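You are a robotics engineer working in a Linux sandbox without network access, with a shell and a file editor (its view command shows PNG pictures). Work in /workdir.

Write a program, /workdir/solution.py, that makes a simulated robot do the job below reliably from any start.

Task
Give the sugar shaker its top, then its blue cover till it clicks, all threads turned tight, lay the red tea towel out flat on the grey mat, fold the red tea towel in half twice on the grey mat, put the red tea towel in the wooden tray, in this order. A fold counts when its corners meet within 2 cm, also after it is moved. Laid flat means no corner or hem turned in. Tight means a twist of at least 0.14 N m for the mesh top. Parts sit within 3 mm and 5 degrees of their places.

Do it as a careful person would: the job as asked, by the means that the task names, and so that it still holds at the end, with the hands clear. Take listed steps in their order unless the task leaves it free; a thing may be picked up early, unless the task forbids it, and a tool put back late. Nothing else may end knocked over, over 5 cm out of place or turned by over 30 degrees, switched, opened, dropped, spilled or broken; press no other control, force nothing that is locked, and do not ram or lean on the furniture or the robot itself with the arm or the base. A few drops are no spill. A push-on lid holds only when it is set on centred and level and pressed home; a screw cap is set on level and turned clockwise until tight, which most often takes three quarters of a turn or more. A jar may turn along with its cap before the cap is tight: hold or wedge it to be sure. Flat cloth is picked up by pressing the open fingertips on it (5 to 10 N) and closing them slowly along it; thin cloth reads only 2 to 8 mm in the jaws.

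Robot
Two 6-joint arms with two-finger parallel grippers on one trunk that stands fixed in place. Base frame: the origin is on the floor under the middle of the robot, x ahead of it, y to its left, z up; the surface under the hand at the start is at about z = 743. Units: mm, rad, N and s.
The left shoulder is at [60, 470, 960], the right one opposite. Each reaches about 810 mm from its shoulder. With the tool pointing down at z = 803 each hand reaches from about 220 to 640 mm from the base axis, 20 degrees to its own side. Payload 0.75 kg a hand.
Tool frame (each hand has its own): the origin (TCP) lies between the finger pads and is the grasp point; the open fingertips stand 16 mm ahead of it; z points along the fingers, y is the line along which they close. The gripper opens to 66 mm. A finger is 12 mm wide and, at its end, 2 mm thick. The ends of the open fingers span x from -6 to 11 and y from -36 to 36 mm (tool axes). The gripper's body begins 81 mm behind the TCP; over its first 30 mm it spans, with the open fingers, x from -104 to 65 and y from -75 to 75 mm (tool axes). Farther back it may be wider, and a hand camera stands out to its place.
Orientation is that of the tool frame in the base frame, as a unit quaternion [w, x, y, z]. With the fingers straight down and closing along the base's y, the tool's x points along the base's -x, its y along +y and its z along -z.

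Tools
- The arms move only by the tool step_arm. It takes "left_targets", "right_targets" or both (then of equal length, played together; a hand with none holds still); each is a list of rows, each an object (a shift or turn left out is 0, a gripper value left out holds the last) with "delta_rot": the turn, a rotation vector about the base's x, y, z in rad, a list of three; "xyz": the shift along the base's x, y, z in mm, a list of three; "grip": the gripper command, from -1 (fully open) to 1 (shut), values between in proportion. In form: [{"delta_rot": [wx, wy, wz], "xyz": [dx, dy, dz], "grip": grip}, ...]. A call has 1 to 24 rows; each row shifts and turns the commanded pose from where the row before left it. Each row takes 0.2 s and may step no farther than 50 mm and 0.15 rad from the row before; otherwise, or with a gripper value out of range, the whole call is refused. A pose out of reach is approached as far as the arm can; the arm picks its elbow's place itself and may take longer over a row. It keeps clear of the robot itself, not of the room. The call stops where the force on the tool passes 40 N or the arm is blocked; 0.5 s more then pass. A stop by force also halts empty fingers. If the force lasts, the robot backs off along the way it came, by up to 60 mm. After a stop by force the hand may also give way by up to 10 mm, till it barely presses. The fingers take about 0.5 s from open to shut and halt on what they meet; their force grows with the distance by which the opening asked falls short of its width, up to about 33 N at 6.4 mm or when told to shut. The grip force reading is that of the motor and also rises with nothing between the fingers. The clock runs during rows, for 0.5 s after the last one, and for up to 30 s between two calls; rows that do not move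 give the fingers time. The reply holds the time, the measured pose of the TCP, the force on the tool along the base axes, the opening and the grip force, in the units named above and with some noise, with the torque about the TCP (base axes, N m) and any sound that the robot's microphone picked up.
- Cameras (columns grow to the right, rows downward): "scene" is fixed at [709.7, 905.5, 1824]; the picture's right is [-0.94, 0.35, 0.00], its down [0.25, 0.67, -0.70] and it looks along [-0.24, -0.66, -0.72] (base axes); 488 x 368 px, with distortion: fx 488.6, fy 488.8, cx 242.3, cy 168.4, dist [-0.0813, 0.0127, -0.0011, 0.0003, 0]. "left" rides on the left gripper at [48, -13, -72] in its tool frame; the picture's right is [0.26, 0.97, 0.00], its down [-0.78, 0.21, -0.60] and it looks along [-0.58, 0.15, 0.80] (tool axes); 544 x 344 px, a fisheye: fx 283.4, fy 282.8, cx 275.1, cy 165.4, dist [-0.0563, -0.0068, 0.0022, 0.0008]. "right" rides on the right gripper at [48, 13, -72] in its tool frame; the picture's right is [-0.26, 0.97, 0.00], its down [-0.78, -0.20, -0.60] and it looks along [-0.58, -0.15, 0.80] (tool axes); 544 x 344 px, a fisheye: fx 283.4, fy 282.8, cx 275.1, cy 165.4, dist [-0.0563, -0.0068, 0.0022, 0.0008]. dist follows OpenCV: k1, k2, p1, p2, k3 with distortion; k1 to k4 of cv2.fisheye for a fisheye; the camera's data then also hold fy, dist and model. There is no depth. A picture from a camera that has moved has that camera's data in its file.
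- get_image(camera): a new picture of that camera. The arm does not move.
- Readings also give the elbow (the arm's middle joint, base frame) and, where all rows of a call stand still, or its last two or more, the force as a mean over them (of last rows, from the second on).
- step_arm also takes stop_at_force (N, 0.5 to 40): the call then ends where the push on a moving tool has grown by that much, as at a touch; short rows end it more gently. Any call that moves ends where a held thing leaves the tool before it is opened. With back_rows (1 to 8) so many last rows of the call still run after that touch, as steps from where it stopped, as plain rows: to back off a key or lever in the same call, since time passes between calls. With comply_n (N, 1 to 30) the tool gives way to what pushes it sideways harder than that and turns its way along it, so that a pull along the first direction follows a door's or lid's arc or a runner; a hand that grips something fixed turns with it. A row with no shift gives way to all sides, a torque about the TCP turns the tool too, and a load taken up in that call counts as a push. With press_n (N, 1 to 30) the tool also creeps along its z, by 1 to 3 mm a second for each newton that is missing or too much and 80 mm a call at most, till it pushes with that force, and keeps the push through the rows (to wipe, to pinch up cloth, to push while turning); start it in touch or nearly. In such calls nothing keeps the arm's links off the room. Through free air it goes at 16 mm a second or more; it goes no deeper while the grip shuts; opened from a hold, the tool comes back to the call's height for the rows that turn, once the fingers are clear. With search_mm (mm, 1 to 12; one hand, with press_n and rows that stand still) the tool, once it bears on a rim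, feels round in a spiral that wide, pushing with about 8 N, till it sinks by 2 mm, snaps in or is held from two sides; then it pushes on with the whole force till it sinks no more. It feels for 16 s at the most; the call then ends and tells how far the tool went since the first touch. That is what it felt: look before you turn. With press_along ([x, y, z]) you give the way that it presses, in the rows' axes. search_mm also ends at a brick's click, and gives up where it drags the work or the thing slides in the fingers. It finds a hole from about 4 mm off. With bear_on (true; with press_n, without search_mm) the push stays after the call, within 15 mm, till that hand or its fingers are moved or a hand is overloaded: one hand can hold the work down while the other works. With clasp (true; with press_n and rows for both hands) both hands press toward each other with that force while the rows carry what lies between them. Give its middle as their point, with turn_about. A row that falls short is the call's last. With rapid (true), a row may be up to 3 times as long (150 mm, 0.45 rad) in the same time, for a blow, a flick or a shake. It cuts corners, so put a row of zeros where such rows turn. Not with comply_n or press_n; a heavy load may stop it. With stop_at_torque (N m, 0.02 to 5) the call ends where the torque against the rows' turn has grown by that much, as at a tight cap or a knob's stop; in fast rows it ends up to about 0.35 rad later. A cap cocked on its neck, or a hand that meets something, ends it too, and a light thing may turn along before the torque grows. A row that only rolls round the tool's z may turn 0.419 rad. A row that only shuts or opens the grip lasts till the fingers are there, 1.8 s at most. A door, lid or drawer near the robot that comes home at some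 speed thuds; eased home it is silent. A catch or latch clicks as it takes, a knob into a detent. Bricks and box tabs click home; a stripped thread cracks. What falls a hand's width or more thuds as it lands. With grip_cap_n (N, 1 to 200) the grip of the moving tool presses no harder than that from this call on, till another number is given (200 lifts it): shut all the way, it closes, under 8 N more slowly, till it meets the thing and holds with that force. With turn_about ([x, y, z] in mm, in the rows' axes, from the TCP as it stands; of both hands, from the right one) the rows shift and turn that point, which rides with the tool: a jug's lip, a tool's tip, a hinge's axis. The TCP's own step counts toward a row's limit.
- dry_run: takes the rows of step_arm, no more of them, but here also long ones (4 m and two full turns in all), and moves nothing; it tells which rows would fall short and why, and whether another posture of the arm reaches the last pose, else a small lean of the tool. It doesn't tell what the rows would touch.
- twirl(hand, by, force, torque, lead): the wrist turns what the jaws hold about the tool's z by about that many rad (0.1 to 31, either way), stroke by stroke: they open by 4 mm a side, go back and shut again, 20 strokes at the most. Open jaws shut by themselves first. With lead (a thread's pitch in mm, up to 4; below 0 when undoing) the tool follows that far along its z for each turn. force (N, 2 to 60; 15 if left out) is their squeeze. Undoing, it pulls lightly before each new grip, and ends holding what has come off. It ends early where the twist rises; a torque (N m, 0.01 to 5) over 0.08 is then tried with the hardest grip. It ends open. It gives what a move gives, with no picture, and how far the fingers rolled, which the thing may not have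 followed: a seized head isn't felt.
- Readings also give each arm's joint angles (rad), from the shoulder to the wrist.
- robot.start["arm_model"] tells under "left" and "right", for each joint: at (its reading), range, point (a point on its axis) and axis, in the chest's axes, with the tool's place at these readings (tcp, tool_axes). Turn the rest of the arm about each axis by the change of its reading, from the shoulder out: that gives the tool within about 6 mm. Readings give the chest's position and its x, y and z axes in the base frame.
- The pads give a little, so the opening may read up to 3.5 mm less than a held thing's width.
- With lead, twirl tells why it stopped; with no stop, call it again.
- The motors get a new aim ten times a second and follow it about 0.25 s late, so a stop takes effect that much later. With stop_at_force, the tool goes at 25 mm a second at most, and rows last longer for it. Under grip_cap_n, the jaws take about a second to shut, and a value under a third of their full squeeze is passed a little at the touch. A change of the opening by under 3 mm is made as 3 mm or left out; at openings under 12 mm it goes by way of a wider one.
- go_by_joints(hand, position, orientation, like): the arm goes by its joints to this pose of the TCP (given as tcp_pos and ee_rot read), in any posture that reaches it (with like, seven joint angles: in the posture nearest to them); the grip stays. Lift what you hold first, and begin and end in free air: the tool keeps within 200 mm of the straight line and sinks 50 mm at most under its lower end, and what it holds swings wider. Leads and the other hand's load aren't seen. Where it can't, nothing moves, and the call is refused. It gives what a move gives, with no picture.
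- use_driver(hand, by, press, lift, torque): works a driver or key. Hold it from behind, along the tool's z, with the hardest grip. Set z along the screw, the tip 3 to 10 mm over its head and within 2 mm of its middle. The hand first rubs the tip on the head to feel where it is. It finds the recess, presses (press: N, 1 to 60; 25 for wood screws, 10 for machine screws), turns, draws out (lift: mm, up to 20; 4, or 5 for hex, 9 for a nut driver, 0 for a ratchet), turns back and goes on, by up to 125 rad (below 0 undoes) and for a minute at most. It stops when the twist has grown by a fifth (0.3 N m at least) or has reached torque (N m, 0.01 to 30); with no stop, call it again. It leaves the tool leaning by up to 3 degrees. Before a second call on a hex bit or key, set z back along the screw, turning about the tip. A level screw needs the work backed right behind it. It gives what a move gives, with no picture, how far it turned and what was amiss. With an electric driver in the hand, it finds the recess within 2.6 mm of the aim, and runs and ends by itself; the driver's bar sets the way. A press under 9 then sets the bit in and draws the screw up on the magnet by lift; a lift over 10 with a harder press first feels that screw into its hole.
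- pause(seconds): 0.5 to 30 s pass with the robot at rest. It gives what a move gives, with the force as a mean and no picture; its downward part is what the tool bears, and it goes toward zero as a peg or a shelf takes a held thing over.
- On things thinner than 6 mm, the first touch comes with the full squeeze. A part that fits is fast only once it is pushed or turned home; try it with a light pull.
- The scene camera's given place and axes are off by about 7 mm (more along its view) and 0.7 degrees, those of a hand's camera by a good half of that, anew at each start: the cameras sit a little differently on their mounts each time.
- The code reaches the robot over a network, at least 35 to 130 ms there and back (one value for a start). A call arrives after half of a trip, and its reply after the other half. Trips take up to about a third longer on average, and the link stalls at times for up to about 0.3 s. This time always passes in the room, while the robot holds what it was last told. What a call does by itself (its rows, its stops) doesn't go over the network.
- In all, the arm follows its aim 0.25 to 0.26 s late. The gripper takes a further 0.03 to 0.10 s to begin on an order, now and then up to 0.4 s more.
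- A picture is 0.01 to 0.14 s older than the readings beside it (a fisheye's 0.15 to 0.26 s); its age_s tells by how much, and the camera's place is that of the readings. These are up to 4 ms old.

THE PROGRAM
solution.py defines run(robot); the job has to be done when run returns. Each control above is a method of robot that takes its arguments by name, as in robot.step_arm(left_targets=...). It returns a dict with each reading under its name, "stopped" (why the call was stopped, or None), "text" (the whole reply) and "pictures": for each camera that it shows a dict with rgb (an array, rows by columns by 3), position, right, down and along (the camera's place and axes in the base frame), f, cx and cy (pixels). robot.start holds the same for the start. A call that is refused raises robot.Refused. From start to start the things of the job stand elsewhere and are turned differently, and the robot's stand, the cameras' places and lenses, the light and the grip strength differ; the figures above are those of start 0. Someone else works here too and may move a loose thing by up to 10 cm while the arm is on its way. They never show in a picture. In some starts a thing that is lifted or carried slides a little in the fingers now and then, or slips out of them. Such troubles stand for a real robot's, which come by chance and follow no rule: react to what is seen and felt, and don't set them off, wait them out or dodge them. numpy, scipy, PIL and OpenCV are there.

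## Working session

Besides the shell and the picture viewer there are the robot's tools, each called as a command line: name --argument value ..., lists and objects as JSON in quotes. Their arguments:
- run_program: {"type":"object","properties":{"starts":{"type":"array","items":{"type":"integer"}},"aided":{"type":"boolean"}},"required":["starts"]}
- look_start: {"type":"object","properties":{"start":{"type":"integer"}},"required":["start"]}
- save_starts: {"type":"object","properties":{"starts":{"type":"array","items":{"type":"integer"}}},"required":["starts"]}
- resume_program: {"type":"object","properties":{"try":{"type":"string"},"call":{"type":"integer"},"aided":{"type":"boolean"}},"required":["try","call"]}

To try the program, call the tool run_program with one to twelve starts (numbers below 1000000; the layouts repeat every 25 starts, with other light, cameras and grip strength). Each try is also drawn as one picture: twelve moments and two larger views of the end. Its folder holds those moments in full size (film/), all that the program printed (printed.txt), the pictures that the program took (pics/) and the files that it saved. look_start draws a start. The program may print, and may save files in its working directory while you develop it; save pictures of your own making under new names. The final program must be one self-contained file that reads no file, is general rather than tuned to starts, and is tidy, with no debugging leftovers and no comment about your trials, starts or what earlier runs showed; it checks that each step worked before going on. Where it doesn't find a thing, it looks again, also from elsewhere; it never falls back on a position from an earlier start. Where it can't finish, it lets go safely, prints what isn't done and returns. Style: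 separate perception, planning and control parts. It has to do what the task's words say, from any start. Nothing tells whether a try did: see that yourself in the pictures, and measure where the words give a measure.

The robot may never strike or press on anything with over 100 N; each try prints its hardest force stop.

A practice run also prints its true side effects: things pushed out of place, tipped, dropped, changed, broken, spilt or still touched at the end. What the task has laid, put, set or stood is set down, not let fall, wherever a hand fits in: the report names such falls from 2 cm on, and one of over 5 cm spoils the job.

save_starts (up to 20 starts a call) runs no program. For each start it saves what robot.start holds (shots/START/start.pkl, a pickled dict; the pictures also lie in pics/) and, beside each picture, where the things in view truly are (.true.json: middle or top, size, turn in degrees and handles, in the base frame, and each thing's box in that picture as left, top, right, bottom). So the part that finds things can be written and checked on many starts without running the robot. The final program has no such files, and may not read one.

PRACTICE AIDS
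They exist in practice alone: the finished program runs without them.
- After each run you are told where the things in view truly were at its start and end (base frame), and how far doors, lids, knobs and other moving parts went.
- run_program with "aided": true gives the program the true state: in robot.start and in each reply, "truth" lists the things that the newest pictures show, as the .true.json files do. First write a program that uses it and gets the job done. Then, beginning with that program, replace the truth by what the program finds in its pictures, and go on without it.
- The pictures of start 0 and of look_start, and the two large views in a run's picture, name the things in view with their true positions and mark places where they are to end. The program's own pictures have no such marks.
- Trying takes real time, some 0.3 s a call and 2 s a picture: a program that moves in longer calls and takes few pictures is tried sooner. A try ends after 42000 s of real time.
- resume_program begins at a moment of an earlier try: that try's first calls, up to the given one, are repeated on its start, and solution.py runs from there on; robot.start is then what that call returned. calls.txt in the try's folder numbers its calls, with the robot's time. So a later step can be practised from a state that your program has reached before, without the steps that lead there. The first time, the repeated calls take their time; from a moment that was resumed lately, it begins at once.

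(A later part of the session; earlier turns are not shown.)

View /workdir/view/a.png

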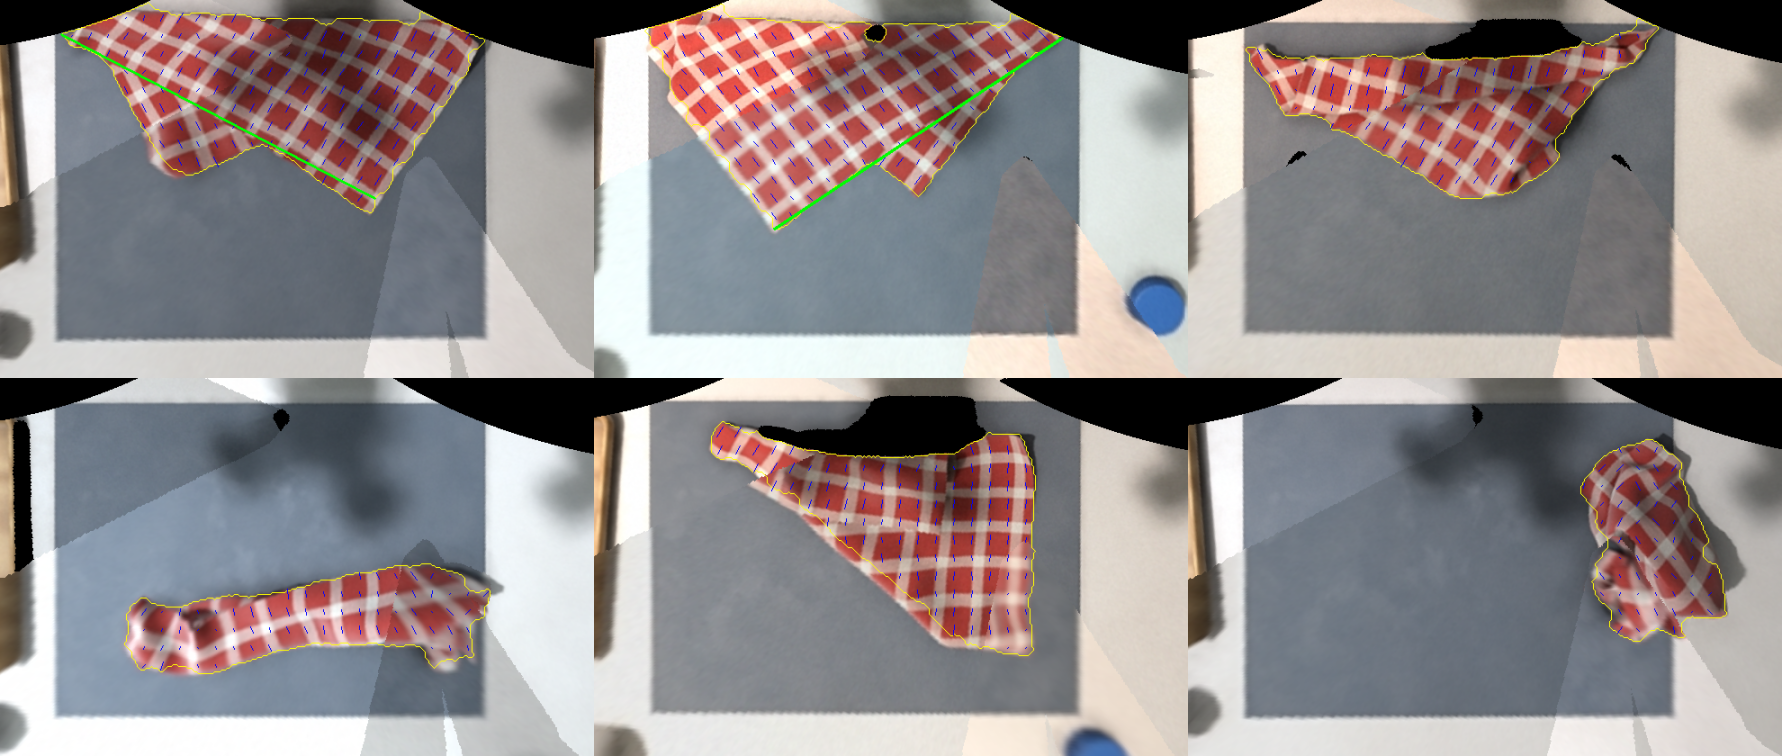

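```bash
cd /workdir && ls && wc -l src/* dev/* && cat src/00_head.py
```

```text
dev
pics
runs
shots
solution.py
src
start0
view
     153 src/00_head.py
     298 src/10_camera.py
     119 src/20_cloth_vision.py
     218 src/50_control.py
      56 src/60_setup.py
     248 src/70_spread.py
      15 dev/a1.py
      24 dev/a2.py
     654 dev/a2.txt
      35 dev/a3.py
      20 dev/a4.py
      20 dev/a5.py
      73 dev/base.py
       4 dev/build.sh
      22 dev/c1.py
      18 dev/c2.py
   28810 dev/calib.pkl
      71 dev/cam.py
      99 dev/clothx.py
      27 dev/e1.py
      42 dev/e2.py
      11 dev/fm.py
   71164 dev/fviews.pkl
      76 dev/harness.py
      37 dev/hooks.py
      17 dev/k1.py
      14 dev/layouts.py
      15 dev/lib.py
      13 dev/mont.py
      38 dev/ov.py
      16 dev/sh2.py
      11 dev/show.py
      34 dev/t1.py
      18 dev/t2.py
      20 dev/t3.py
      14 dev/t4.py
      34 dev/x1.py
      53 dev/x2.py
      48 dev/x3.py
       4 dev/x4.py
  102663 total
"""Assemble the sugar shaker, then spread, fold and put away the red tea towel."""
import copy
import itertools

import cv2
import numpy as np
from scipy.optimize import least_squares
from scipy.spatial.transform import Rotation

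HANDS = ("left", "right")
SIDE = {"left": 1.0, "right": -1.0}
UP = np.array([0.0, 0.0, 1.0])

# Sizes of the things and heights of the surfaces, in mm.
TABLE_Z = 740.0
MAT_Z = 743.0
MAT_SIZE = np.array([350.0, 480.0])
TABLE_AREA = (240.0, 860.0, -720.0, 700.0)
TOWEL_SIZE = np.array([245.0, 390.0])

# The hand, in the tool's frame: the point between the fingertips, one finger from its inner face outward,
# and balls (centre and radius) that enclose the whole.
TIP = np.array([3.0, 0.0, 15.0])
FINGER_HULL = np.array([[-3, -1, 15], [10, -1, 15], [10, 3, 15], [-3, 3, 15], [-10, -1, -60], [22, -1, -55],
                        [24, 14, -25], [28, 26, -45], [30, 29, -70], [-10, -1, -80]], float)
HAND_BALLS = np.array([[0, 25, -5, 28], [0, -25, -5, 28], [0, 35, -45, 38], [0, -35, -45, 38], [0, 45, -95, 48],
                       [0, -45, -95, 48], [-75, 0, -105, 52], [50, 0, -85, 42], [0, 0, -150, 60]], float)


class Failure(Exception):
    """A step could not be finished."""


# ======================================================================================
# Geometry
# ======================================================================================

def turn(vector):
    return cv2.Rodrigues(np.asarray(vector, float))[0]


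def turn_vector(matrix):
    return Rotation.from_matrix(matrix).as_rotvec()


def unit(vector):
    vector = np.asarray(vector, float)
    return vector / np.maximum(np.linalg.norm(vector, axis=-1, keepdims=True), 1e-9)


def length(vector):
    return np.linalg.norm(vector, axis=-1)


def heading(vector):
    return float(np.arctan2(vector[1], vector[0]))


def level_direction(angle):
    return np.array([np.cos(angle), np.sin(angle), 0.0])


def wrap(angle):
    return (angle + np.pi) % (2 * np.pi) - np.pi


def at_height(point, z):
    return np.array([point[0], point[1], z], float)


def frame(position, axes=np.eye(3)):
    pose = np.eye(4)
    pose[:3, :3] = axes
    pose[:3, 3] = position
    return pose


def inverse(pose):
    return frame(-pose[:3, :3].T @ pose[:3, 3], pose[:3, :3].T)


def carry(pose, points):
    return np.asarray(points, float) @ pose[:3, :3].T + pose[:3, 3]


def shifted(pose, shift):
    return frame(pose[:3, 3] + shift, pose[:3, :3])


def blend(start, end, share):
    axes = turn(share * turn_vector(end[:3, :3] @ start[:3, :3].T)) @ start[:3, :3]
    return frame(start[:3, 3] + share * (end[:3, 3] - start[:3, 3]), axes)


def pose_gap(start, end):
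    """Distance and angle between two poses."""
    return length(end[:3, 3] - start[:3, 3]), length(turn_vector(end[:3, :3] @ start[:3, :3].T))


def tool_pose(position, azimuth, lean=0.0, roll=0.0):
    """The fingers point down, lean toward the azimuth and close across it."""
    axes = turn(azimuth * UP) @ turn([0, -lean, 0]) @ np.diag([-1.0, 1.0, -1.0]) @ turn(roll * UP)
    return frame(position, axes)


def tip_pose(tip, axes):
    """The pose with these axes that puts the fingertips at a point."""
    return frame(np.asarray(tip, float) - axes[:3, :3] @ TIP, axes[:3, :3])


def other(hand):
    return HANDS[1 - HANDS.index(hand)]


class Chain:
    """Kinematics of one arm."""

    JOINTS = [0, 1, 3, 4, 5, 6]

    def __init__(self, model, chest):
        self.home = np.array(model["at"])[self.JOINTS]
        self.points = np.array(model["point"])[self.JOINTS] + chest
        self.axes = unit(np.array(model["axis"])[self.JOINTS])
        self.limits = np.array(model["range"])[self.JOINTS].T
        tool_axes = Rotation.from_matrix(np.array(model["tool_axes"]).T).as_matrix()
        self.tool = frame(np.array(model["tcp"]) + chest, tool_axes)
        self.shoulder = self.points[1]

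    def links(self, joints):
        """The tool's pose and, for each joint, its axis and a point on it."""
        pose, axes, points = np.eye(4), [], []
        for axis, point, angle in zip(self.axes, self.points, joints - self.home):
            axes.append(pose[:3, :3] @ axis)
            points.append(carry(pose, point))
            rotation = turn(axis * angle)
            pose = pose @ frame(point - rotation @ point, rotation)
        return pose @ self.tool, np.array(axes), np.array(points)

    def pose(self, joints):
        return self.links(joints)[0]

    def solve(self, goal, joints):
        """Joint angles near the given ones that reach the goal, and the miss in mm."""
        for _ in range(40):
            pose, axes, points = self.links(joints)
            error = np.r_[goal[:3, 3] - pose[:3, 3], 200 * turn_vector(goal[:3, :3] @ pose[:3, :3].T)]
            if length(error) < 0.05:
                break
            jacobian = np.hstack([np.cross(axes, pose[:3, 3] - points), 200 * axes])
            step = np.linalg.solve(jacobian @ jacobian.T + 25 * np.eye(6), jacobian @ error)
            joints = np.clip(joints + step * min(1.0, 0.4 / np.abs(step).max()), *self.limits)
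        return joints, length(error)
```

```bash
cd /workdir && cat src/10_camera.py src/20_cloth_vision.py
```

```text
# ======================================================================================
# Perception: cameras and pictures
# ======================================================================================

class Camera:
    """One picture together with the lens and the place it was taken from."""

    def __init__(self, picture):
        self.rgb = np.asarray(picture["rgb"], np.float32)
        axes = np.array([picture["right"], picture["down"], picture["along"]]).T
        self.pose = frame(picture["position"], Rotation.from_matrix(axes).as_matrix())
        self.focal = np.array([picture["f"], picture.get("fy", picture["f"])])
        self.centre = np.array([picture["cx"], picture["cy"]])
        self.dist = np.array(picture.get("dist", np.zeros(5)), float)
        self.fisheye = picture.get("model") == "fisheye"
        self.clear = np.ones(self.rgb.shape[:2], np.float32)

    @property
    def position(self):
        return self.pose[:3, 3]

    def placed(self, pose):
        camera = copy.copy(self)
        camera.pose = pose
        return camera

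    def _fisheye_gain(self, angle):
        square, k = np.minimum(angle * angle, 2.6), self.dist
        return 1 + square * (k[0] + square * (k[1] + square * (k[2] + square * k[3])))

    def _radial_terms(self, xy):
        x, y, k = xy[..., 0], xy[..., 1], self.dist
        square = np.minimum(x * x + y * y, 2.0)
        gain = 1 + square * (k[0] + square * (k[1] + square * k[4]))
        skew = np.stack([2 * k[2] * x * y + k[3] * (square + 2 * x * x),
                         k[2] * (square + 2 * y * y) + 2 * k[3] * x * y], -1)
        return gain[..., None], skew

    def project(self, points):
        local = (np.asarray(points, float) - self.position) @ self.pose[:3, :3]
        if self.fisheye:
            radius = np.hypot(local[..., 0], local[..., 1]) + 1e-9
            angle = np.arctan2(radius, local[..., 2])
            xy = local[..., :2] * (angle * self._fisheye_gain(angle) / radius)[..., None]
        else:
            xy = local[..., :2] / np.maximum(local[..., 2:], 1.0)
            gain, skew = self._radial_terms(xy)
            xy = xy * gain + skew
        return xy * self.focal + self.centre

    def rays(self, pixels):
        bent = (np.asarray(pixels, float) - self.centre) / self.focal
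        if self.fisheye:
            radius = angle = length(bent) + 1e-9
            for _ in range(6):
                angle = radius / self._fisheye_gain(angle)
            local = np.concatenate([bent * (np.sin(angle) / radius)[..., None], np.cos(angle)[..., None]], -1)
        else:
            xy = bent
            for _ in range(6):
                gain, skew = self._radial_terms(xy)
                xy = (bent - skew) / gain
            local = unit(np.concatenate([xy, np.ones_like(xy[..., :1])], -1))
        return local @ self.pose[:3, :3].T

    def on_plane(self, pixels, z):
        rays = self.rays(pixels)
        return self.position + rays * ((z - self.position[2]) / np.minimum(rays[..., 2], -1e-3))[..., None]

    def sees(self, pixels):
        """Whether these pixels lie in the picture and are not hidden by the robot."""
        return sample(self.clear, pixels) > 0.99

    def mask(self, points):
        """Marks what the hull of these points hides."""
        pixels = np.clip(self.project(points), -3000, 3000).astype(np.int32)
        self.clear = cv2.fillPoly(self.clear.copy(), [cv2.convexHull(pixels)], 0.0)

    def mask_fingers(self, tool, opening):
        """Marks the lens's dark rim and the fingers of the tool that carries this camera."""
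        self.clear = cv2.circle(np.zeros_like(self.clear), tuple(self.centre.astype(int).tolist()),
                                int(0.95 * self.focal[0]), 1.0, -1)
        edges = np.vstack([np.linspace(a, b, 5) for a, b in itertools.combinations(FINGER_HULL, 2)])
        for side in (1, -1):
            self.mask(carry(tool, (edges + [0, opening / 2, 0]) * [1, side, 1]))

    def mask_balls(self, centres, radii):
        for centre, radius in zip(centres, radii):
            sight = unit(centre - self.position)
            if sight @ self.pose[:3, 2] > 0.2:
                across = radius * unit(np.cross(sight, [0.01, 0.02, 1.0]))
                self.mask([centre + turn(sight * angle) @ across for angle in np.arange(0, 6.2, 0.52)])


def disc(radius):
    return cv2.getStructuringElement(cv2.MORPH_ELLIPSE, (2 * int(radius) + 1,) * 2)


def sample(image, pixels):
    """Interpolated values of an image at pixels of any array shape; 0 outside of it."""
    pixels = np.asarray(pixels, np.float32)
    flat = np.clip(pixels.reshape(-1, 2), -9, 9999)
    padded = np.vstack([flat, np.zeros((-len(flat) % 512 or (0 if len(flat) else 512), 2), np.float32)])
    values = cv2.remap(image, padded.reshape(-1, 512, 2), None, cv2.INTER_LINEAR)
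    return values.reshape(len(padded), -1)[:len(flat)].reshape(pixels.shape[:-1] + image.shape[2:])


class Grid:
    """A level raster over the table: rows run along x, columns along y."""

    def __init__(self, area, step):
        self.origin, self.step = np.array([area[0], area[2]]), step
        self.xy = np.stack(np.meshgrid(np.arange(area[0], area[1], step), np.arange(area[2], area[3], step),
                                       indexing="ij"), -1)

    def cell(self, points):
        """Column and row of points."""
        return ((np.asarray(points)[..., :2] - self.origin) / self.step)[..., ::-1]

    def place(self, cells):
        return np.asarray(cells, float)[..., ::-1] * self.step + self.origin

    def view(self, camera, z):
        """The picture as seen from above on the plane at height z, and where it is valid."""
        pixels = camera.project(np.dstack([self.xy, np.full(self.xy.shape[:2], z)]))
        return sample(camera.rgb, pixels), camera.sees(pixels)


def table_white(camera):
    """The colour in which this picture shows the bare table."""
    colours, valid = Grid(TABLE_AREA, 8.0).view(camera, TABLE_Z)
    colours = colours[valid]
    if len(colours) < 20:
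        return np.full(3, 200.0)
    level = colours.min(1)
    return np.maximum(np.median(colours[level >= np.percentile(level, 80)], axis=0), 30.0)


def peak_offsets(scores):
    """For each row, the interpolated index of its highest score, and that score."""
    rows = np.arange(len(scores))
    best = np.clip(scores.argmax(1), 1, scores.shape[1] - 2)
    before, peak, after = scores[rows, best - 1], scores[rows, best], scores[rows, best + 1]
    return best + np.clip(0.5 * (before - after) / np.minimum(before - 2 * peak + after, -1e-6), -0.5, 0.5), peak


def picture_normals(camera, points, tangents, outward):
    """Pixels of outline points and the outline's outward normals in the picture."""
    pixels = camera.project(points)
    along = camera.project(points + tangents) - pixels
    normals = unit(np.stack([-along[:, 1], along[:, 0]], 1))
    return pixels, normals * np.sign(np.sum((camera.project(points + outward) - pixels) * normals, 1))[:, None]


# ======================================================================================
# Perception: the mat, and calibration on its edges
# ======================================================================================

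def best_rectangle(grid, inside, outside, size, rim, angles):
    """The rectangle that best covers one score map and is rimmed by another: x, y, angle, score."""
    reach = int((np.hypot(*size) / 2 + rim) / grid.step) + 1
    local = np.mgrid[-reach:reach + 1, -reach:reach + 1].transpose(1, 2, 0) * grid.step
    best = (0.0, 0.0, 0.0, -np.inf)
    for angle in angles:
        beyond = (np.abs(local @ turn(angle * UP)[:2, :2]) - size / 2).max(2)
        score = 0.0
        for values, kernel in ((inside, beyond < 0), (outside, (beyond > 0) & (beyond < rim))):
            score = score + cv2.filter2D(values.astype(np.float32), -1, (kernel / kernel.sum()).astype(np.float32),
                                         borderType=cv2.BORDER_CONSTANT) / 2
        cell = np.unravel_index(score.argmax(), score.shape)
        if score[cell] > best[3]:
            best = (*grid.xy[cell], angle, score[cell])
    return best


def find_mat(cameras):
    """Rough x, y and angle of the mat, or None."""
    grid = Grid(TABLE_AREA, 5.0)
    grey_blue, bright = np.zeros((2,) + grid.xy.shape[:2])
    for camera in cameras:
        colours, valid = grid.view(camera, MAT_Z)
        colours = colours / table_white(camera)
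        level = colours.mean(2)
        grey_blue += valid & (level > 0.22) & (level < 0.72) & (colours[..., 2] > 1.04 * colours[..., 0])
        bright += valid & (level > 0.72) & (colours[..., 2] > 0.85 * colours[..., 0])
    contrast = np.clip(grey_blue - bright, -1, 1)
    *mat, score = best_rectangle(grid, contrast, -contrast, MAT_SIZE, 20.0, np.radians(np.arange(-30, 31, 3)))
    return np.array(mat) if score > 0.4 else None


def mat_frame(mat):
    return frame(at_height(mat, MAT_Z), turn(mat[2] * UP))


def mat_edges(camera, mat, reach):
    """Points on the mat's edge in its own frame, where the picture shows them, and the normals there."""
    points, outward = [], []
    for axis, sign in itertools.product((0, 1), (-1, 1)):
        for place in np.arange(8 - MAT_SIZE[1 - axis] / 2, MAT_SIZE[1 - axis] / 2 - 7, 12.0):
            outward.append(sign * np.eye(3)[axis])
            points.append(outward[-1] * MAT_SIZE[axis] / 2 + place * np.eye(3)[1 - axis])
    points, outward, pose = np.array(points), np.array(outward), mat_frame(mat)
    side_shows = np.sum((carry(inverse(pose), camera.position) - points) * outward, 1) > 0
    points[side_shows, 2] = TABLE_Z - MAT_Z
    outward = outward @ pose[:3, :3].T
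    pixels, normals = picture_normals(camera, carry(pose, points), np.cross(outward, UP), outward)
    steps = np.arange(-reach - 4, reach + 4.1, 0.5)
    probes = pixels[:, None] + normals[:, None] * steps[:, None]
    colours = sample(cv2.GaussianBlur(camera.rgb, (0, 0), 0.7), probes) + 1.0
    grey, blueness, seen = colours.mean(2), colours[..., 2] / colours[..., 0], camera.sees(probes)
    inner, outer = np.s_[:, :-16], np.s_[:, 16:]
    likely = (seen[inner] & seen[outer] & (grey[inner] > 0.25 * grey[outer]) & (grey[outer] > 1.25 * grey[inner])
              & (blueness[inner] > 1.04 * blueness[outer]) & (blueness[outer] > 0.7 * blueness[inner]))
    index, rise = peak_offsets(np.where(likely, grey[:, 9:-7] - grey[:, 7:-9], 0.0))
    found = rise > 6
    pixels = pixels + normals * (0.5 * index - reach)[:, None]
    return points[found], pixels[found], normals[found]


def finger_edges(camera, hand, reach):
    """The same for the outline of the open fingertips; the camera is placed in the tool's frame."""
    points, tangents, outward = [], [], []
    for side, near in ((SIDE[hand], 0.0), (-SIDE[hand], 0.8)):
        for end, along, out in (([-0.5, 32.5, 14], [3, 0, 0], [0, -1, 0]),
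                                ([-2.4, 33 + near, 12], [-0.8, 0, -4], [0, -1, 0]),
                                ([9.5 + near, 33.5, 13], [0.65, 1.35, -3], [1, 0, 0])):
            for count in (0.7, 1.7, 2.7):
                points.append((np.array(end) + count * np.array(along)) * [1, side, 1])
                tangents.append(unit(along) * [1, side, 1])
                outward.append(np.array(out) * [1, side, 1])
    points = np.array(points)
    pixels, normals = picture_normals(camera, points, np.array(tangents), np.array(outward))
    steps = np.arange(-reach - 1, reach + 1.1, 0.5)
    grey = sample(cv2.GaussianBlur(camera.rgb.mean(2), (0, 0), 0.7), pixels[:, None] + normals[:, None] * steps[:, None])
    index, rise = peak_offsets((grey[:, 4:] - grey[:, :-4]) * (grey[:, :-4] < 1.2 * grey.min() + 40))
    found = rise > 10
    return points[found], (pixels + normals * (0.5 * index - reach)[:, None])[found], normals[found]


class Calibration:
    """Offsets of the joint readings, errors of the camera mounts, and the place of the mat."""

    JOINT_SPREAD = np.array([0.02, 0.02, 0.02, 0.04, 0.03, 0.06])
    HAND_SPREAD = np.array([4.0, 4.0, 4.0, 0.006, 0.006, 0.006])
    SCENE_SPREAD = np.array([8.0, 8.0, 12.0, 0.012, 0.012, 0.012])
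    MAT_SPREAD = np.array([30.0, 30.0, 0.1])

    def __init__(self, chains, seats):
        self.chains, self.seats = chains, seats
        self.offsets = {hand: np.zeros(6) for hand in HANDS}
        self.mounts = {name: np.zeros(6) for name in HANDS + ("scene",)}
        self.mat = None

    def correction(self, hand, joints):
        """Takes poses that the readings give at these joint angles to the true ones."""
        chain = self.chains[hand]
        return chain.pose(joints + self.offsets[hand]) @ inverse(chain.pose(joints))

    def mount(self, name):
        return frame(self.mounts[name][:3], turn(self.mounts[name][3:]))

    def seat(self, hand):
        """The true pose of a hand's camera in its tool frame."""
        return self.seats[hand] @ self.mount(hand)

    def corrected(self, name, camera, joints):
        pose = camera.pose @ self.mount(name)
        return camera.placed(pose if name == "scene" else self.correction(name, joints) @ pose)

    def fit(self, shots):
        """Adjusts everything to (name, camera, joints) shots; gives each one's count of agreeing mat points."""
        blocks = [self.offsets[hand] for hand in HANDS] + list(self.mounts.values()) + [self.mat]
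        spread = np.concatenate([self.JOINT_SPREAD] * 2 + [self.HAND_SPREAD] * 2 + [self.SCENE_SPREAD, self.MAT_SPREAD])
        expected = np.r_[np.zeros(30), self.mat]
        scaled = (np.concatenate(blocks) - expected) / spread
        by_hand = [(name, camera) for name, camera, _ in shots if name in HANDS]

        def misses(values):
            for block, part in zip(blocks, np.split(expected + values * spread, np.arange(6, 31, 6))):
                block[:] = part
            to_mat = inverse(mat_frame(self.mat))
            cameras = [self.corrected(*shot) for shot in shots]
            cameras = [camera.placed(to_mat @ camera.pose) for camera in cameras]
            cameras += [camera.placed(self.seat(hand)) for hand, camera in by_hand]
            return [np.sum((camera.project(points) - pixels) * normals, 1)
                    for camera, (points, pixels, normals) in zip(cameras, edges)]

        for reach in (30, 14, 8, 4, 3):
            edges = [mat_edges(self.corrected(*shot), self.mat, reach) for shot in shots]
            if reach < 30:
                edges += [finger_edges(camera.placed(self.seat(hand)), hand, reach) for hand, camera in by_hand]
            scale = max(reach / 8, 0.4)
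            scaled = least_squares(lambda values: np.r_[np.concatenate(misses(values)) / scale, values], scaled,
                                   loss="soft_l1" if reach > 5 else "cauchy", max_nfev=6).x
            agreeing = [int(np.sum(np.abs(miss) < 1.0)) for miss in misses(scaled)]
        return agreeing[:len(shots)]


# ======================================================================================
# Perception: the towel
# ======================================================================================

def redness(camera):
    """How far each pixel's hue lies toward the towel's red; about 0 for the table, the mat and the wood."""
    red, green, blue = np.log(cv2.GaussianBlur(camera.rgb, (0, 0), 0.7) + 10.0).transpose(2, 0, 1)
    hue = red + blue - 2 * green
    plain = (np.abs(hue) < 0.09) & (green > np.log(80.0))
    hue = hue - (np.median(hue[plain]) if plain.any() else 0.0)
    return np.where((red > green + 0.05) & (red > np.log(45.0)), hue, 0.0).astype(np.float32)


class ClothMap:
    """The towel's footprint (what all pictures that show a cell show as cloth) and the way its stripes run."""

    STEP = 2.0

    def __init__(self, cameras, z=MAT_Z + 2):
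        self.grid = Grid(TABLE_AREA, self.STEP)
        points = np.dstack([self.grid.xy, np.full(self.grid.xy.shape[:2], z)])
        self.seen, bare = np.zeros((2,) + points.shape[:2], bool)
        stripes = np.zeros(points.shape, np.float32)
        for camera in cameras:
            pixels = camera.project(points)
            valid, hue = camera.sees(pixels), sample(redness(camera), pixels)
            red = cv2.morphologyEx((hue > 0.1).astype(np.uint8), cv2.MORPH_OPEN, disc(1))
            cloth = cv2.morphologyEx(red | ~valid, cv2.MORPH_CLOSE, disc(5))
            self.seen |= valid
            bare |= valid & (cloth == 0)
            slope = np.gradient(cv2.GaussianBlur(hue, (0, 0), 1.0))
            angle, weight = 4 * np.arctan2(slope[1], slope[0]), np.hypot(*slope) * cv2.erode(cloth & valid, disc(3))
            stripes += (np.dstack([np.cos(angle), np.sin(angle), np.ones_like(angle)]) * weight[..., None] ** 2)
        stripes = cv2.GaussianBlur(stripes, (0, 0), 5.0)
        self.stripes = stripes[..., :2] / (stripes[..., 2:] + 1e-6)
        cloth = cv2.morphologyEx((self.seen & ~bare).astype(np.uint8), cv2.MORPH_OPEN, disc(1))
        contours = cv2.findContours(cloth, cv2.RETR_EXTERNAL, cv2.CHAIN_APPROX_NONE)[0]
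        contour = max(contours, key=cv2.contourArea, default=np.zeros((0, 1, 2), np.int32))
        self.mask = np.zeros_like(cloth)
        if len(contour):
            cv2.drawContours(self.mask, [contour], 0, 1, -1)
        self.outline = self.grid.place(contour[:, 0])
        self.area = self.mask.sum() * self.STEP ** 2
        self.depths = cv2.distanceTransform(self.mask, cv2.DIST_L2, 5) * self.STEP

    @property
    def centre(self):
        return self.grid.xy[self.mask > 0].mean(0)

    def depth(self, points):
        """How far inside the footprint these points lie."""
        return sample(self.depths, self.grid.cell(points))

    def squareness(self, points, direction):
        """1 where the stripes run along and across the direction, -1 where they run diagonally to it."""
        angle = 4 * heading(direction)
        return sample(self.stripes, self.grid.cell(points)) @ [np.cos(angle), np.sin(angle)]

    def long_hems(self):
        """Long hems that lie on top, the best first: their two ends and the direction into the cloth."""
        vertices = cv2.approxPolyDP(self.outline.astype(np.float32), 4.0, True)[:, 0].astype(float)
        hems = []
        for start, end in itertools.permutations(vertices, 2):
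            along, shortfall = unit(end - start), TOWEL_SIZE[1] - length(end - start)
            inward = np.array([-along[1], along[0]])
            line = np.linspace(start, end, 21)
            if not -20 < shortfall < 50 or self.depth(line[4:-4] + 20 * inward).min() < 5:
                continue
            square = np.sort(self.squareness(line[3:-3] + 22 * inward, along))[:10].mean()
            free = np.mean(self.depth(line - 12 * inward) < 1)
            score = square + 0.3 * free - abs(shortfall) / 100
            if square > 0.3 and free > 0.2:
                hems.append((score, start, end, inward))
        return [hem[1:] for hem in sorted(hems, key=lambda hem: -hem[0])]

    def rectangle(self):
        """The corners of the tightest rectangle round the footprint, and the outline's widest gap to them."""
        corners = cv2.boxPoints(cv2.minAreaRect(self.outline.astype(np.float32))).astype(float)
        rim = np.vstack([np.linspace(a, b, 30) for a, b in zip(corners, np.roll(corners, 1, 0))])
        return corners, length(rim[:, None] - self.outline).min(1).max()


def lowest_tip(camera, grip):
    """A guess at the lowest point of the towel that hangs from the grip and its width just above, or None."""
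    step, across = 1.5, unit(np.cross(grip - camera.position, UP))
    drop, side = np.meshgrid(np.arange(0.0, grip[2] - MAT_Z, step), np.arange(-180.0, 180.0, step), indexing="ij")
    points = grip + side[..., None] * across - drop[..., None] * UP
    pixels = camera.project(points)
    valid = camera.sees(pixels)
    red = cv2.morphologyEx((valid & (sample(redness(camera), pixels) > 0.1)).astype(np.uint8), cv2.MORPH_OPEN, disc(1))
    count, labels, stats, _ = cv2.connectedComponentsWithStats(cv2.morphologyEx(red, cv2.MORPH_CLOSE, disc(6)))
    if count < 2 or stats[1:, cv2.CC_STAT_AREA].max() < 300:
        return None
    towel = labels == 1 + stats[1:, cv2.CC_STAT_AREA].argmax()
    rows, columns = np.nonzero(towel)
    row, column = rows.max(), int(np.median(columns[rows >= rows.max() - 1]))
    if row + 5 > len(valid) or not valid[row:row + 5, max(column - 4, 0):column + 5].all():
        return None
    _, parts = cv2.connectedComponents(towel[max(row - 17, 0):row + 1].astype(np.uint8))
    own = parts[-1][towel[row]][0]
    return points[row, column], step * np.sum(parts[0] == own)


def meeting_point(eyes, guesses):
    """The point nearest to the lines of sight from the eyes through the guesses."""
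    normal, moment = np.zeros((3, 3)), np.zeros(3)
    for eye, guess in zip(eyes, guesses):
        ray = unit(guess - eye)
        weight = (np.eye(3) - 0.999 * np.outer(ray, ray)) / length(guess - eye) ** 2
        normal, moment = normal + weight, moment + weight @ guess
    return np.linalg.solve(normal, moment)


def sheet_heading(headings, widths):
    """The heading of an upright sheet that looks this wide along these headings."""
    candidates = np.radians(np.arange(0.0, 180.0, 3.0))
    shown = np.abs(np.sin(np.array(headings) - candidates[:, None]))
    return candidates[np.argmax(shown @ widths / length(shown))]
```

```bash
cd /workdir && cat src/50_control.py src/60_setup.py
```

```text
# ======================================================================================
# Control
# ======================================================================================

OPEN, SHUT = -1.0, 1.0
FULL_OPENING = 66.0
ROW_TIME = 0.2


def grip_for(opening):
    return float(np.clip(1 - 2 * opening / FULL_OPENING, OPEN, SHUT))


def read_pose(reply, hand):
    w, x, y, z = reply[hand + "_ee_rot"]
    return frame(reply[hand + "_tcp_pos"], Rotation.from_quat([x, y, z, w]).as_matrix())


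class Arm:
    """One arm: its true pose, and commands that make up for its joints' friction and sag."""

    GIVE = np.array([0.0045, 0.015, 0.008, 0.0, 0.02, 0.0])

    def __init__(self, hand, calibration):
        self.hand, self.calibration, self.chain = hand, calibration, calibration.chains[hand]
        self.lead = np.zeros(6)
        self.joints = None

    def read(self, reply):
        self.joints = np.array(reply[self.hand + "_joint angles"])[Chain.JOINTS]
        self.reading = read_pose(reply, self.hand)
        self.opening = reply[self.hand + "_grip_width"]
        self.force = np.array(reply[self.hand + "_wrist_force"])
        self.moment = np.array(reply[self.hand + "_moment"])

    @property
    def pose(self):
        return self.calibration.correction(self.hand, self.joints) @ self.reading

    @property
    def position(self):
        return self.pose[:3, 3]

    @property
    def tip(self):
        return carry(self.pose, TIP)

    def balls(self):
        """Centres and radii of balls that together enclose the arm."""
        joints = self.chain.links(self.joints + self.calibration.offsets[self.hand])[2]
        links = np.vstack([np.linspace(joints[1], joints[2], 7), np.linspace(joints[2], joints[4], 7)])
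        return (np.vstack([links, carry(self.pose, HAND_BALLS[:, :3])]),
                np.r_[np.full(7, 65.0), np.full(7, 50.0), HAND_BALLS[:, 3]])

    def bearing(self, point):
        """The direction from this arm's shoulder to a point."""
        return heading(np.asarray(point)[:2] - self.chain.shoulder[:2])

    def distance(self, point):
        return length(np.asarray(point)[:2] - self.chain.shoulder[:2])

    def joints_for(self, goal):
        """Joint angles for a pose in the usual posture, and the miss in mm."""
        waist = self.chain.home[0] + self.chain.axes[0, 2] * wrap(self.bearing(goal[:3, 3])
                                                                  - self.bearing(self.chain.points[4]))
        return self.chain.solve(goal, np.array([waist, 0.4, 1.5, 0.0, 1.1, 0.0]))

    def reaches(self, goal):
        joints, miss = self.joints_for(goal)
        return miss < 0.5 and joints[2] > 0.55 and abs(joints[5]) < 2.9

    def leaned(self, tip, axes):
        """The pose with the fingertips at a point, leaned outward from these axes as far as the reach asks."""
        hinge = np.cross(level_direction(self.bearing(tip)), UP)
        for lean in np.arange(0.0, 1.7, 0.05):
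            pose = tip_pose(tip, turn(hinge * lean) @ axes[:3, :3])
            if self.reaches(pose):
                return pose
        raise Failure(f"a place is out of the {self.hand} arm's reach")

    def friction_and_sag(self, joints):
        radius = self.distance(self.chain.links(joints)[2][4])
        return (np.array([0.0025, 0.009 + 2e-5 * radius, 0.007, 0.0015, 0.003, 0.002]),
                np.array([0.0, -5.5e-5 * radius, -0.005, 0.0, 0.0, 0.0]))

    def feel_lead(self):
        """Works out from the motors' effort how far each joint's command lies ahead of it."""
        _, axes, points = self.chain.links(self.joints)
        torques = np.r_[np.cross(axes[:3], points[4] - points[:3]) @ self.force / 1000, axes[3:] @ self.moment]
        self.lead = -self.GIVE * torques

    def rows(self, poses):
        """The shifts and turns, one for each pose, that take the tool through these true poses."""
        offsets = self.calibration.offsets[self.hand]
        joints, lead = self.joints, self.lead
        aim = self.chain.pose(joints + lead + self.friction_and_sag(joints)[1])
        steps = []
        for pose in poses:
            wanted = self.chain.solve(pose, joints + offsets)[0] - offsets
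            friction, sag = self.friction_and_sag(wanted)
            lead = np.clip(lead + (wanted - joints) * np.maximum(friction / 0.002, 1.0), -friction, friction)
            command = self.chain.pose(wanted + lead + sag)
            steps.append(np.r_[command[:3, 3] - aim[:3, 3], turn_vector(command[:3, :3] @ aim[:3, :3].T)])
            joints, aim = wanted, command
        self.plan = (self.joints, joints, lead)
        return np.array(steps)

    def review(self):
        """Updates the joints' lead after the planned rows have run."""
        before, wanted, lead = self.plan
        friction = self.friction_and_sag(wanted)[0]
        moved = self.joints - before
        sliding = (np.abs(moved) > 0.004) & (moved * lead > 0)
        self.lead = np.where(sliding, np.sign(lead) * friction,
                             np.clip(lead + wanted - self.joints, -friction, friction))


class Rig:
    """Both arms and the cameras, in true base coordinates."""

    def __init__(self, robot):
        self.robot, start = robot, robot.start
        chest = np.array(start["chest position"])
        chains = {hand: Chain(start["arm_model"][hand], chest) for hand in HANDS}
        seats = {hand: inverse(read_pose(start, hand)) @ Camera(start["pictures"][hand]).pose for hand in HANDS}
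        self.calibration = Calibration(chains, seats)
        self.arms = {hand: Arm(hand, self.calibration) for hand in HANDS}
        self.steady = True
        self.note(start)

    def note(self, reply):
        self.reply = reply
        for arm in self.arms.values():
            arm.read(reply)
        return reply

    def pause(self, seconds=0.5):
        self.steady = True
        return self.note(self.robot.pause(seconds=seconds))

    def shot(self, name):
        """An uncorrected picture with the joint angles that go with it."""
        if not self.steady:
            self.pause()
        camera = Camera(self.robot.get_image(camera=name)["pictures"][name])
        if name == "scene":
            return name, camera, None
        camera.mask_fingers(camera.pose @ inverse(self.calibration.seat(name)), self.arms[name].opening)
        return name, camera, self.arms[name].joints

    def look(self, name, hide_arms=True):
        camera = self.calibration.corrected(*self.shot(name))
        for hand in HANDS:
            if hide_arms and hand != name:
                camera.mask_balls(*self.arms[hand].balls())
        return camera

    def send(self, rows, **options):
        """Plays rows (lists of dicts by hand) in as many calls as needed; ends at a stop."""
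        count = len(next(iter(rows.values())))
        self.steady = False
        for first in range(0, count, 24):
            targets = {hand + "_targets": part[first:first + 24] for hand, part in rows.items()}
            reply = self.note(self.robot.step_arm(**targets, **options))
            if reply["stopped"]:
                break
        for hand in rows:
            if "press_n" in options or "measured one" in (reply["stopped"] or ""):
                self.arms[hand].lead = np.zeros(6)
            elif reply["stopped"]:
                self.arms[hand].feel_lead()
        return reply

    def move(self, goals, speed=200.0, grip=None, rest=0, **options):
        """Moves hands in straight lines to a pose each, or through equally long lists of poses."""
        routes = {hand: [self.arms[hand].pose] + (goal if isinstance(goal, list) else [goal])
                  for hand, goal in goals.items()}
        poses = {hand: [] for hand in routes}
        for leg in range(1, len(next(iter(routes.values())))):
            gaps = np.array([pose_gap(route[leg - 1], route[leg]) for route in routes.values()]).max(0)
            count = max(1, int(np.ceil(max(gaps[0] / (speed * ROW_TIME), gaps[1] / min(0.13, speed / 600)) - 0.1)))
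            for hand, route in routes.items():
                poses[hand] += [blend(route[leg - 1], route[leg], (k + 1) / count) for k in range(count)]
        steps = {hand: self.arms[hand].rows(part) for hand, part in poses.items()}
        sizes = np.max([np.maximum(length(part[:, :3]) / 49.0, length(part[:, 3:]) / 0.147)
                        for part in steps.values()], axis=0)
        rows = {hand: [] for hand in steps}
        for hand, part in steps.items():
            for step, pieces in zip(part, np.maximum(np.ceil(sizes), 1).astype(int)):
                rows[hand] += [{"xyz": (step[:3] / pieces).tolist(), "delta_rot": (step[3:] / pieces).tolist()}] * pieces
            rows[hand] += [{"xyz": [0.0, 0.0, 0.0]}] * rest
            if grip is not None:
                rows[hand] = [dict(row, grip=grip) for row in rows[hand]]
        reply = self.send(rows, **options)
        for hand in routes:
            if not reply["stopped"]:
                self.arms[hand].review()
        self.steady = rest >= 2 and not reply["stopped"]
        return reply

    def settle(self, goals, tolerance=1.5, speed=200.0, grip=None):
        """Moves hands to poses and corrects what is left of the way; gives the largest miss in mm."""
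        for attempt in range(4):
            self.move(goals, speed=speed if attempt == 0 else 50.0, grip=grip, rest=2)
            gaps = {hand: pose_gap(self.arms[hand].pose, goal[-1] if isinstance(goal, list) else goal)
                    for hand, goal in goals.items()}
            misses = {hand: max(gap[0], 100 * gap[1]) for hand, gap in gaps.items()}
            goals = {hand: goal[-1] if isinstance(goal, list) else goal
                     for hand, goal in goals.items() if misses[hand] > tolerance}
            if not goals:
                break
        return max(misses.values())

    def hold_still(self, hands, grips, **options):
        """Rows without a shift, one for each grip value (None keeps the grip)."""
        rows = [{"xyz": [0.0, 0.0, 0.0]} if grip is None else {"grip": grip} for grip in grips]
        return self.send({hand: rows for hand in hands}, **options)

# ======================================================================================
# Planning: getting ready
# ======================================================================================

TRAVEL_Z = 960.0
CAMERA_LEAN = 0.64


def rest_pose(hand):
    return tool_pose([340.0, SIDE[hand] * 600.0, 1020.0], SIDE[hand] * 0.3)


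def viewing_pose(rig, hand, eye, target, azimuth):
    """The tool pose that puts its camera at the eye, aimed at the target, with the fingers toward the azimuth."""
    along = unit(np.asarray(target, float) - eye)
    right = unit(np.cross(level_direction(azimuth), along))
    camera = frame(eye, np.array([right, np.cross(along, right), along]).T)
    return camera @ inverse(rig.calibration.seats[hand])


def retire(rig, hands):
    """Lifts hands and takes them out to their sides."""
    lifts = {}
    for hand in hands:
        pose = rig.arms[hand].pose
        lifts[hand] = [shifted(pose, UP * np.clip(TRAVEL_Z - 40 - pose[2, 3], 0, None)), rest_pose(hand)]
    rig.move(lifts, speed=240.0)


def calibrate(rig):
    """Finds the mat and calibrates the arms and cameras on it."""
    calibration = rig.calibration
    retire(rig, HANDS)
    shots = [rig.shot("scene")]
    calibration.mat = find_mat([shots[0][1]])
    if calibration.mat is None:
        rig.move({hand: tool_pose([330.0, SIDE[hand] * 260.0, 1080.0], -SIDE[hand] * 1.1) for hand in HANDS}, rest=2)
        calibration.mat = find_mat([rig.shot(hand)[1] for hand in HANDS])
    if calibration.mat is None:
        raise Failure("the grey mat was not found")
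    centre = at_height(calibration.mat, MAT_Z)
    stations = [(0, 330, 330, 0.0), (-170, 290, 250, 0.5), (-220, 170, 330, 0.0), (-150, 170, 210, -0.5),
                (-70, 210, 320, -0.6), (-40, 240, 200, 0.0), (20, 300, 250, 0.4)]
    for x, y, z, twist in stations:
        goals = {}
        for hand in HANDS:
            eye = centre + [x, SIDE[hand] * (y + 20), z]
            target = centre + [0.2 * x, 0.2 * SIDE[hand] * y, 0]
            goals[hand] = viewing_pose(rig, hand, eye, target, heading(target - eye) + SIDE[hand] * twist)
        rig.move(goals, speed=240.0, rest=3)
        shots += [rig.shot(hand) for hand in HANDS]
    agreeing = np.array(calibration.fit(shots))
    if min(np.median(agreeing[1::2]), np.median(agreeing[2::2])) < 20:
        raise Failure("the hand cameras could not be calibrated on the mat")
```

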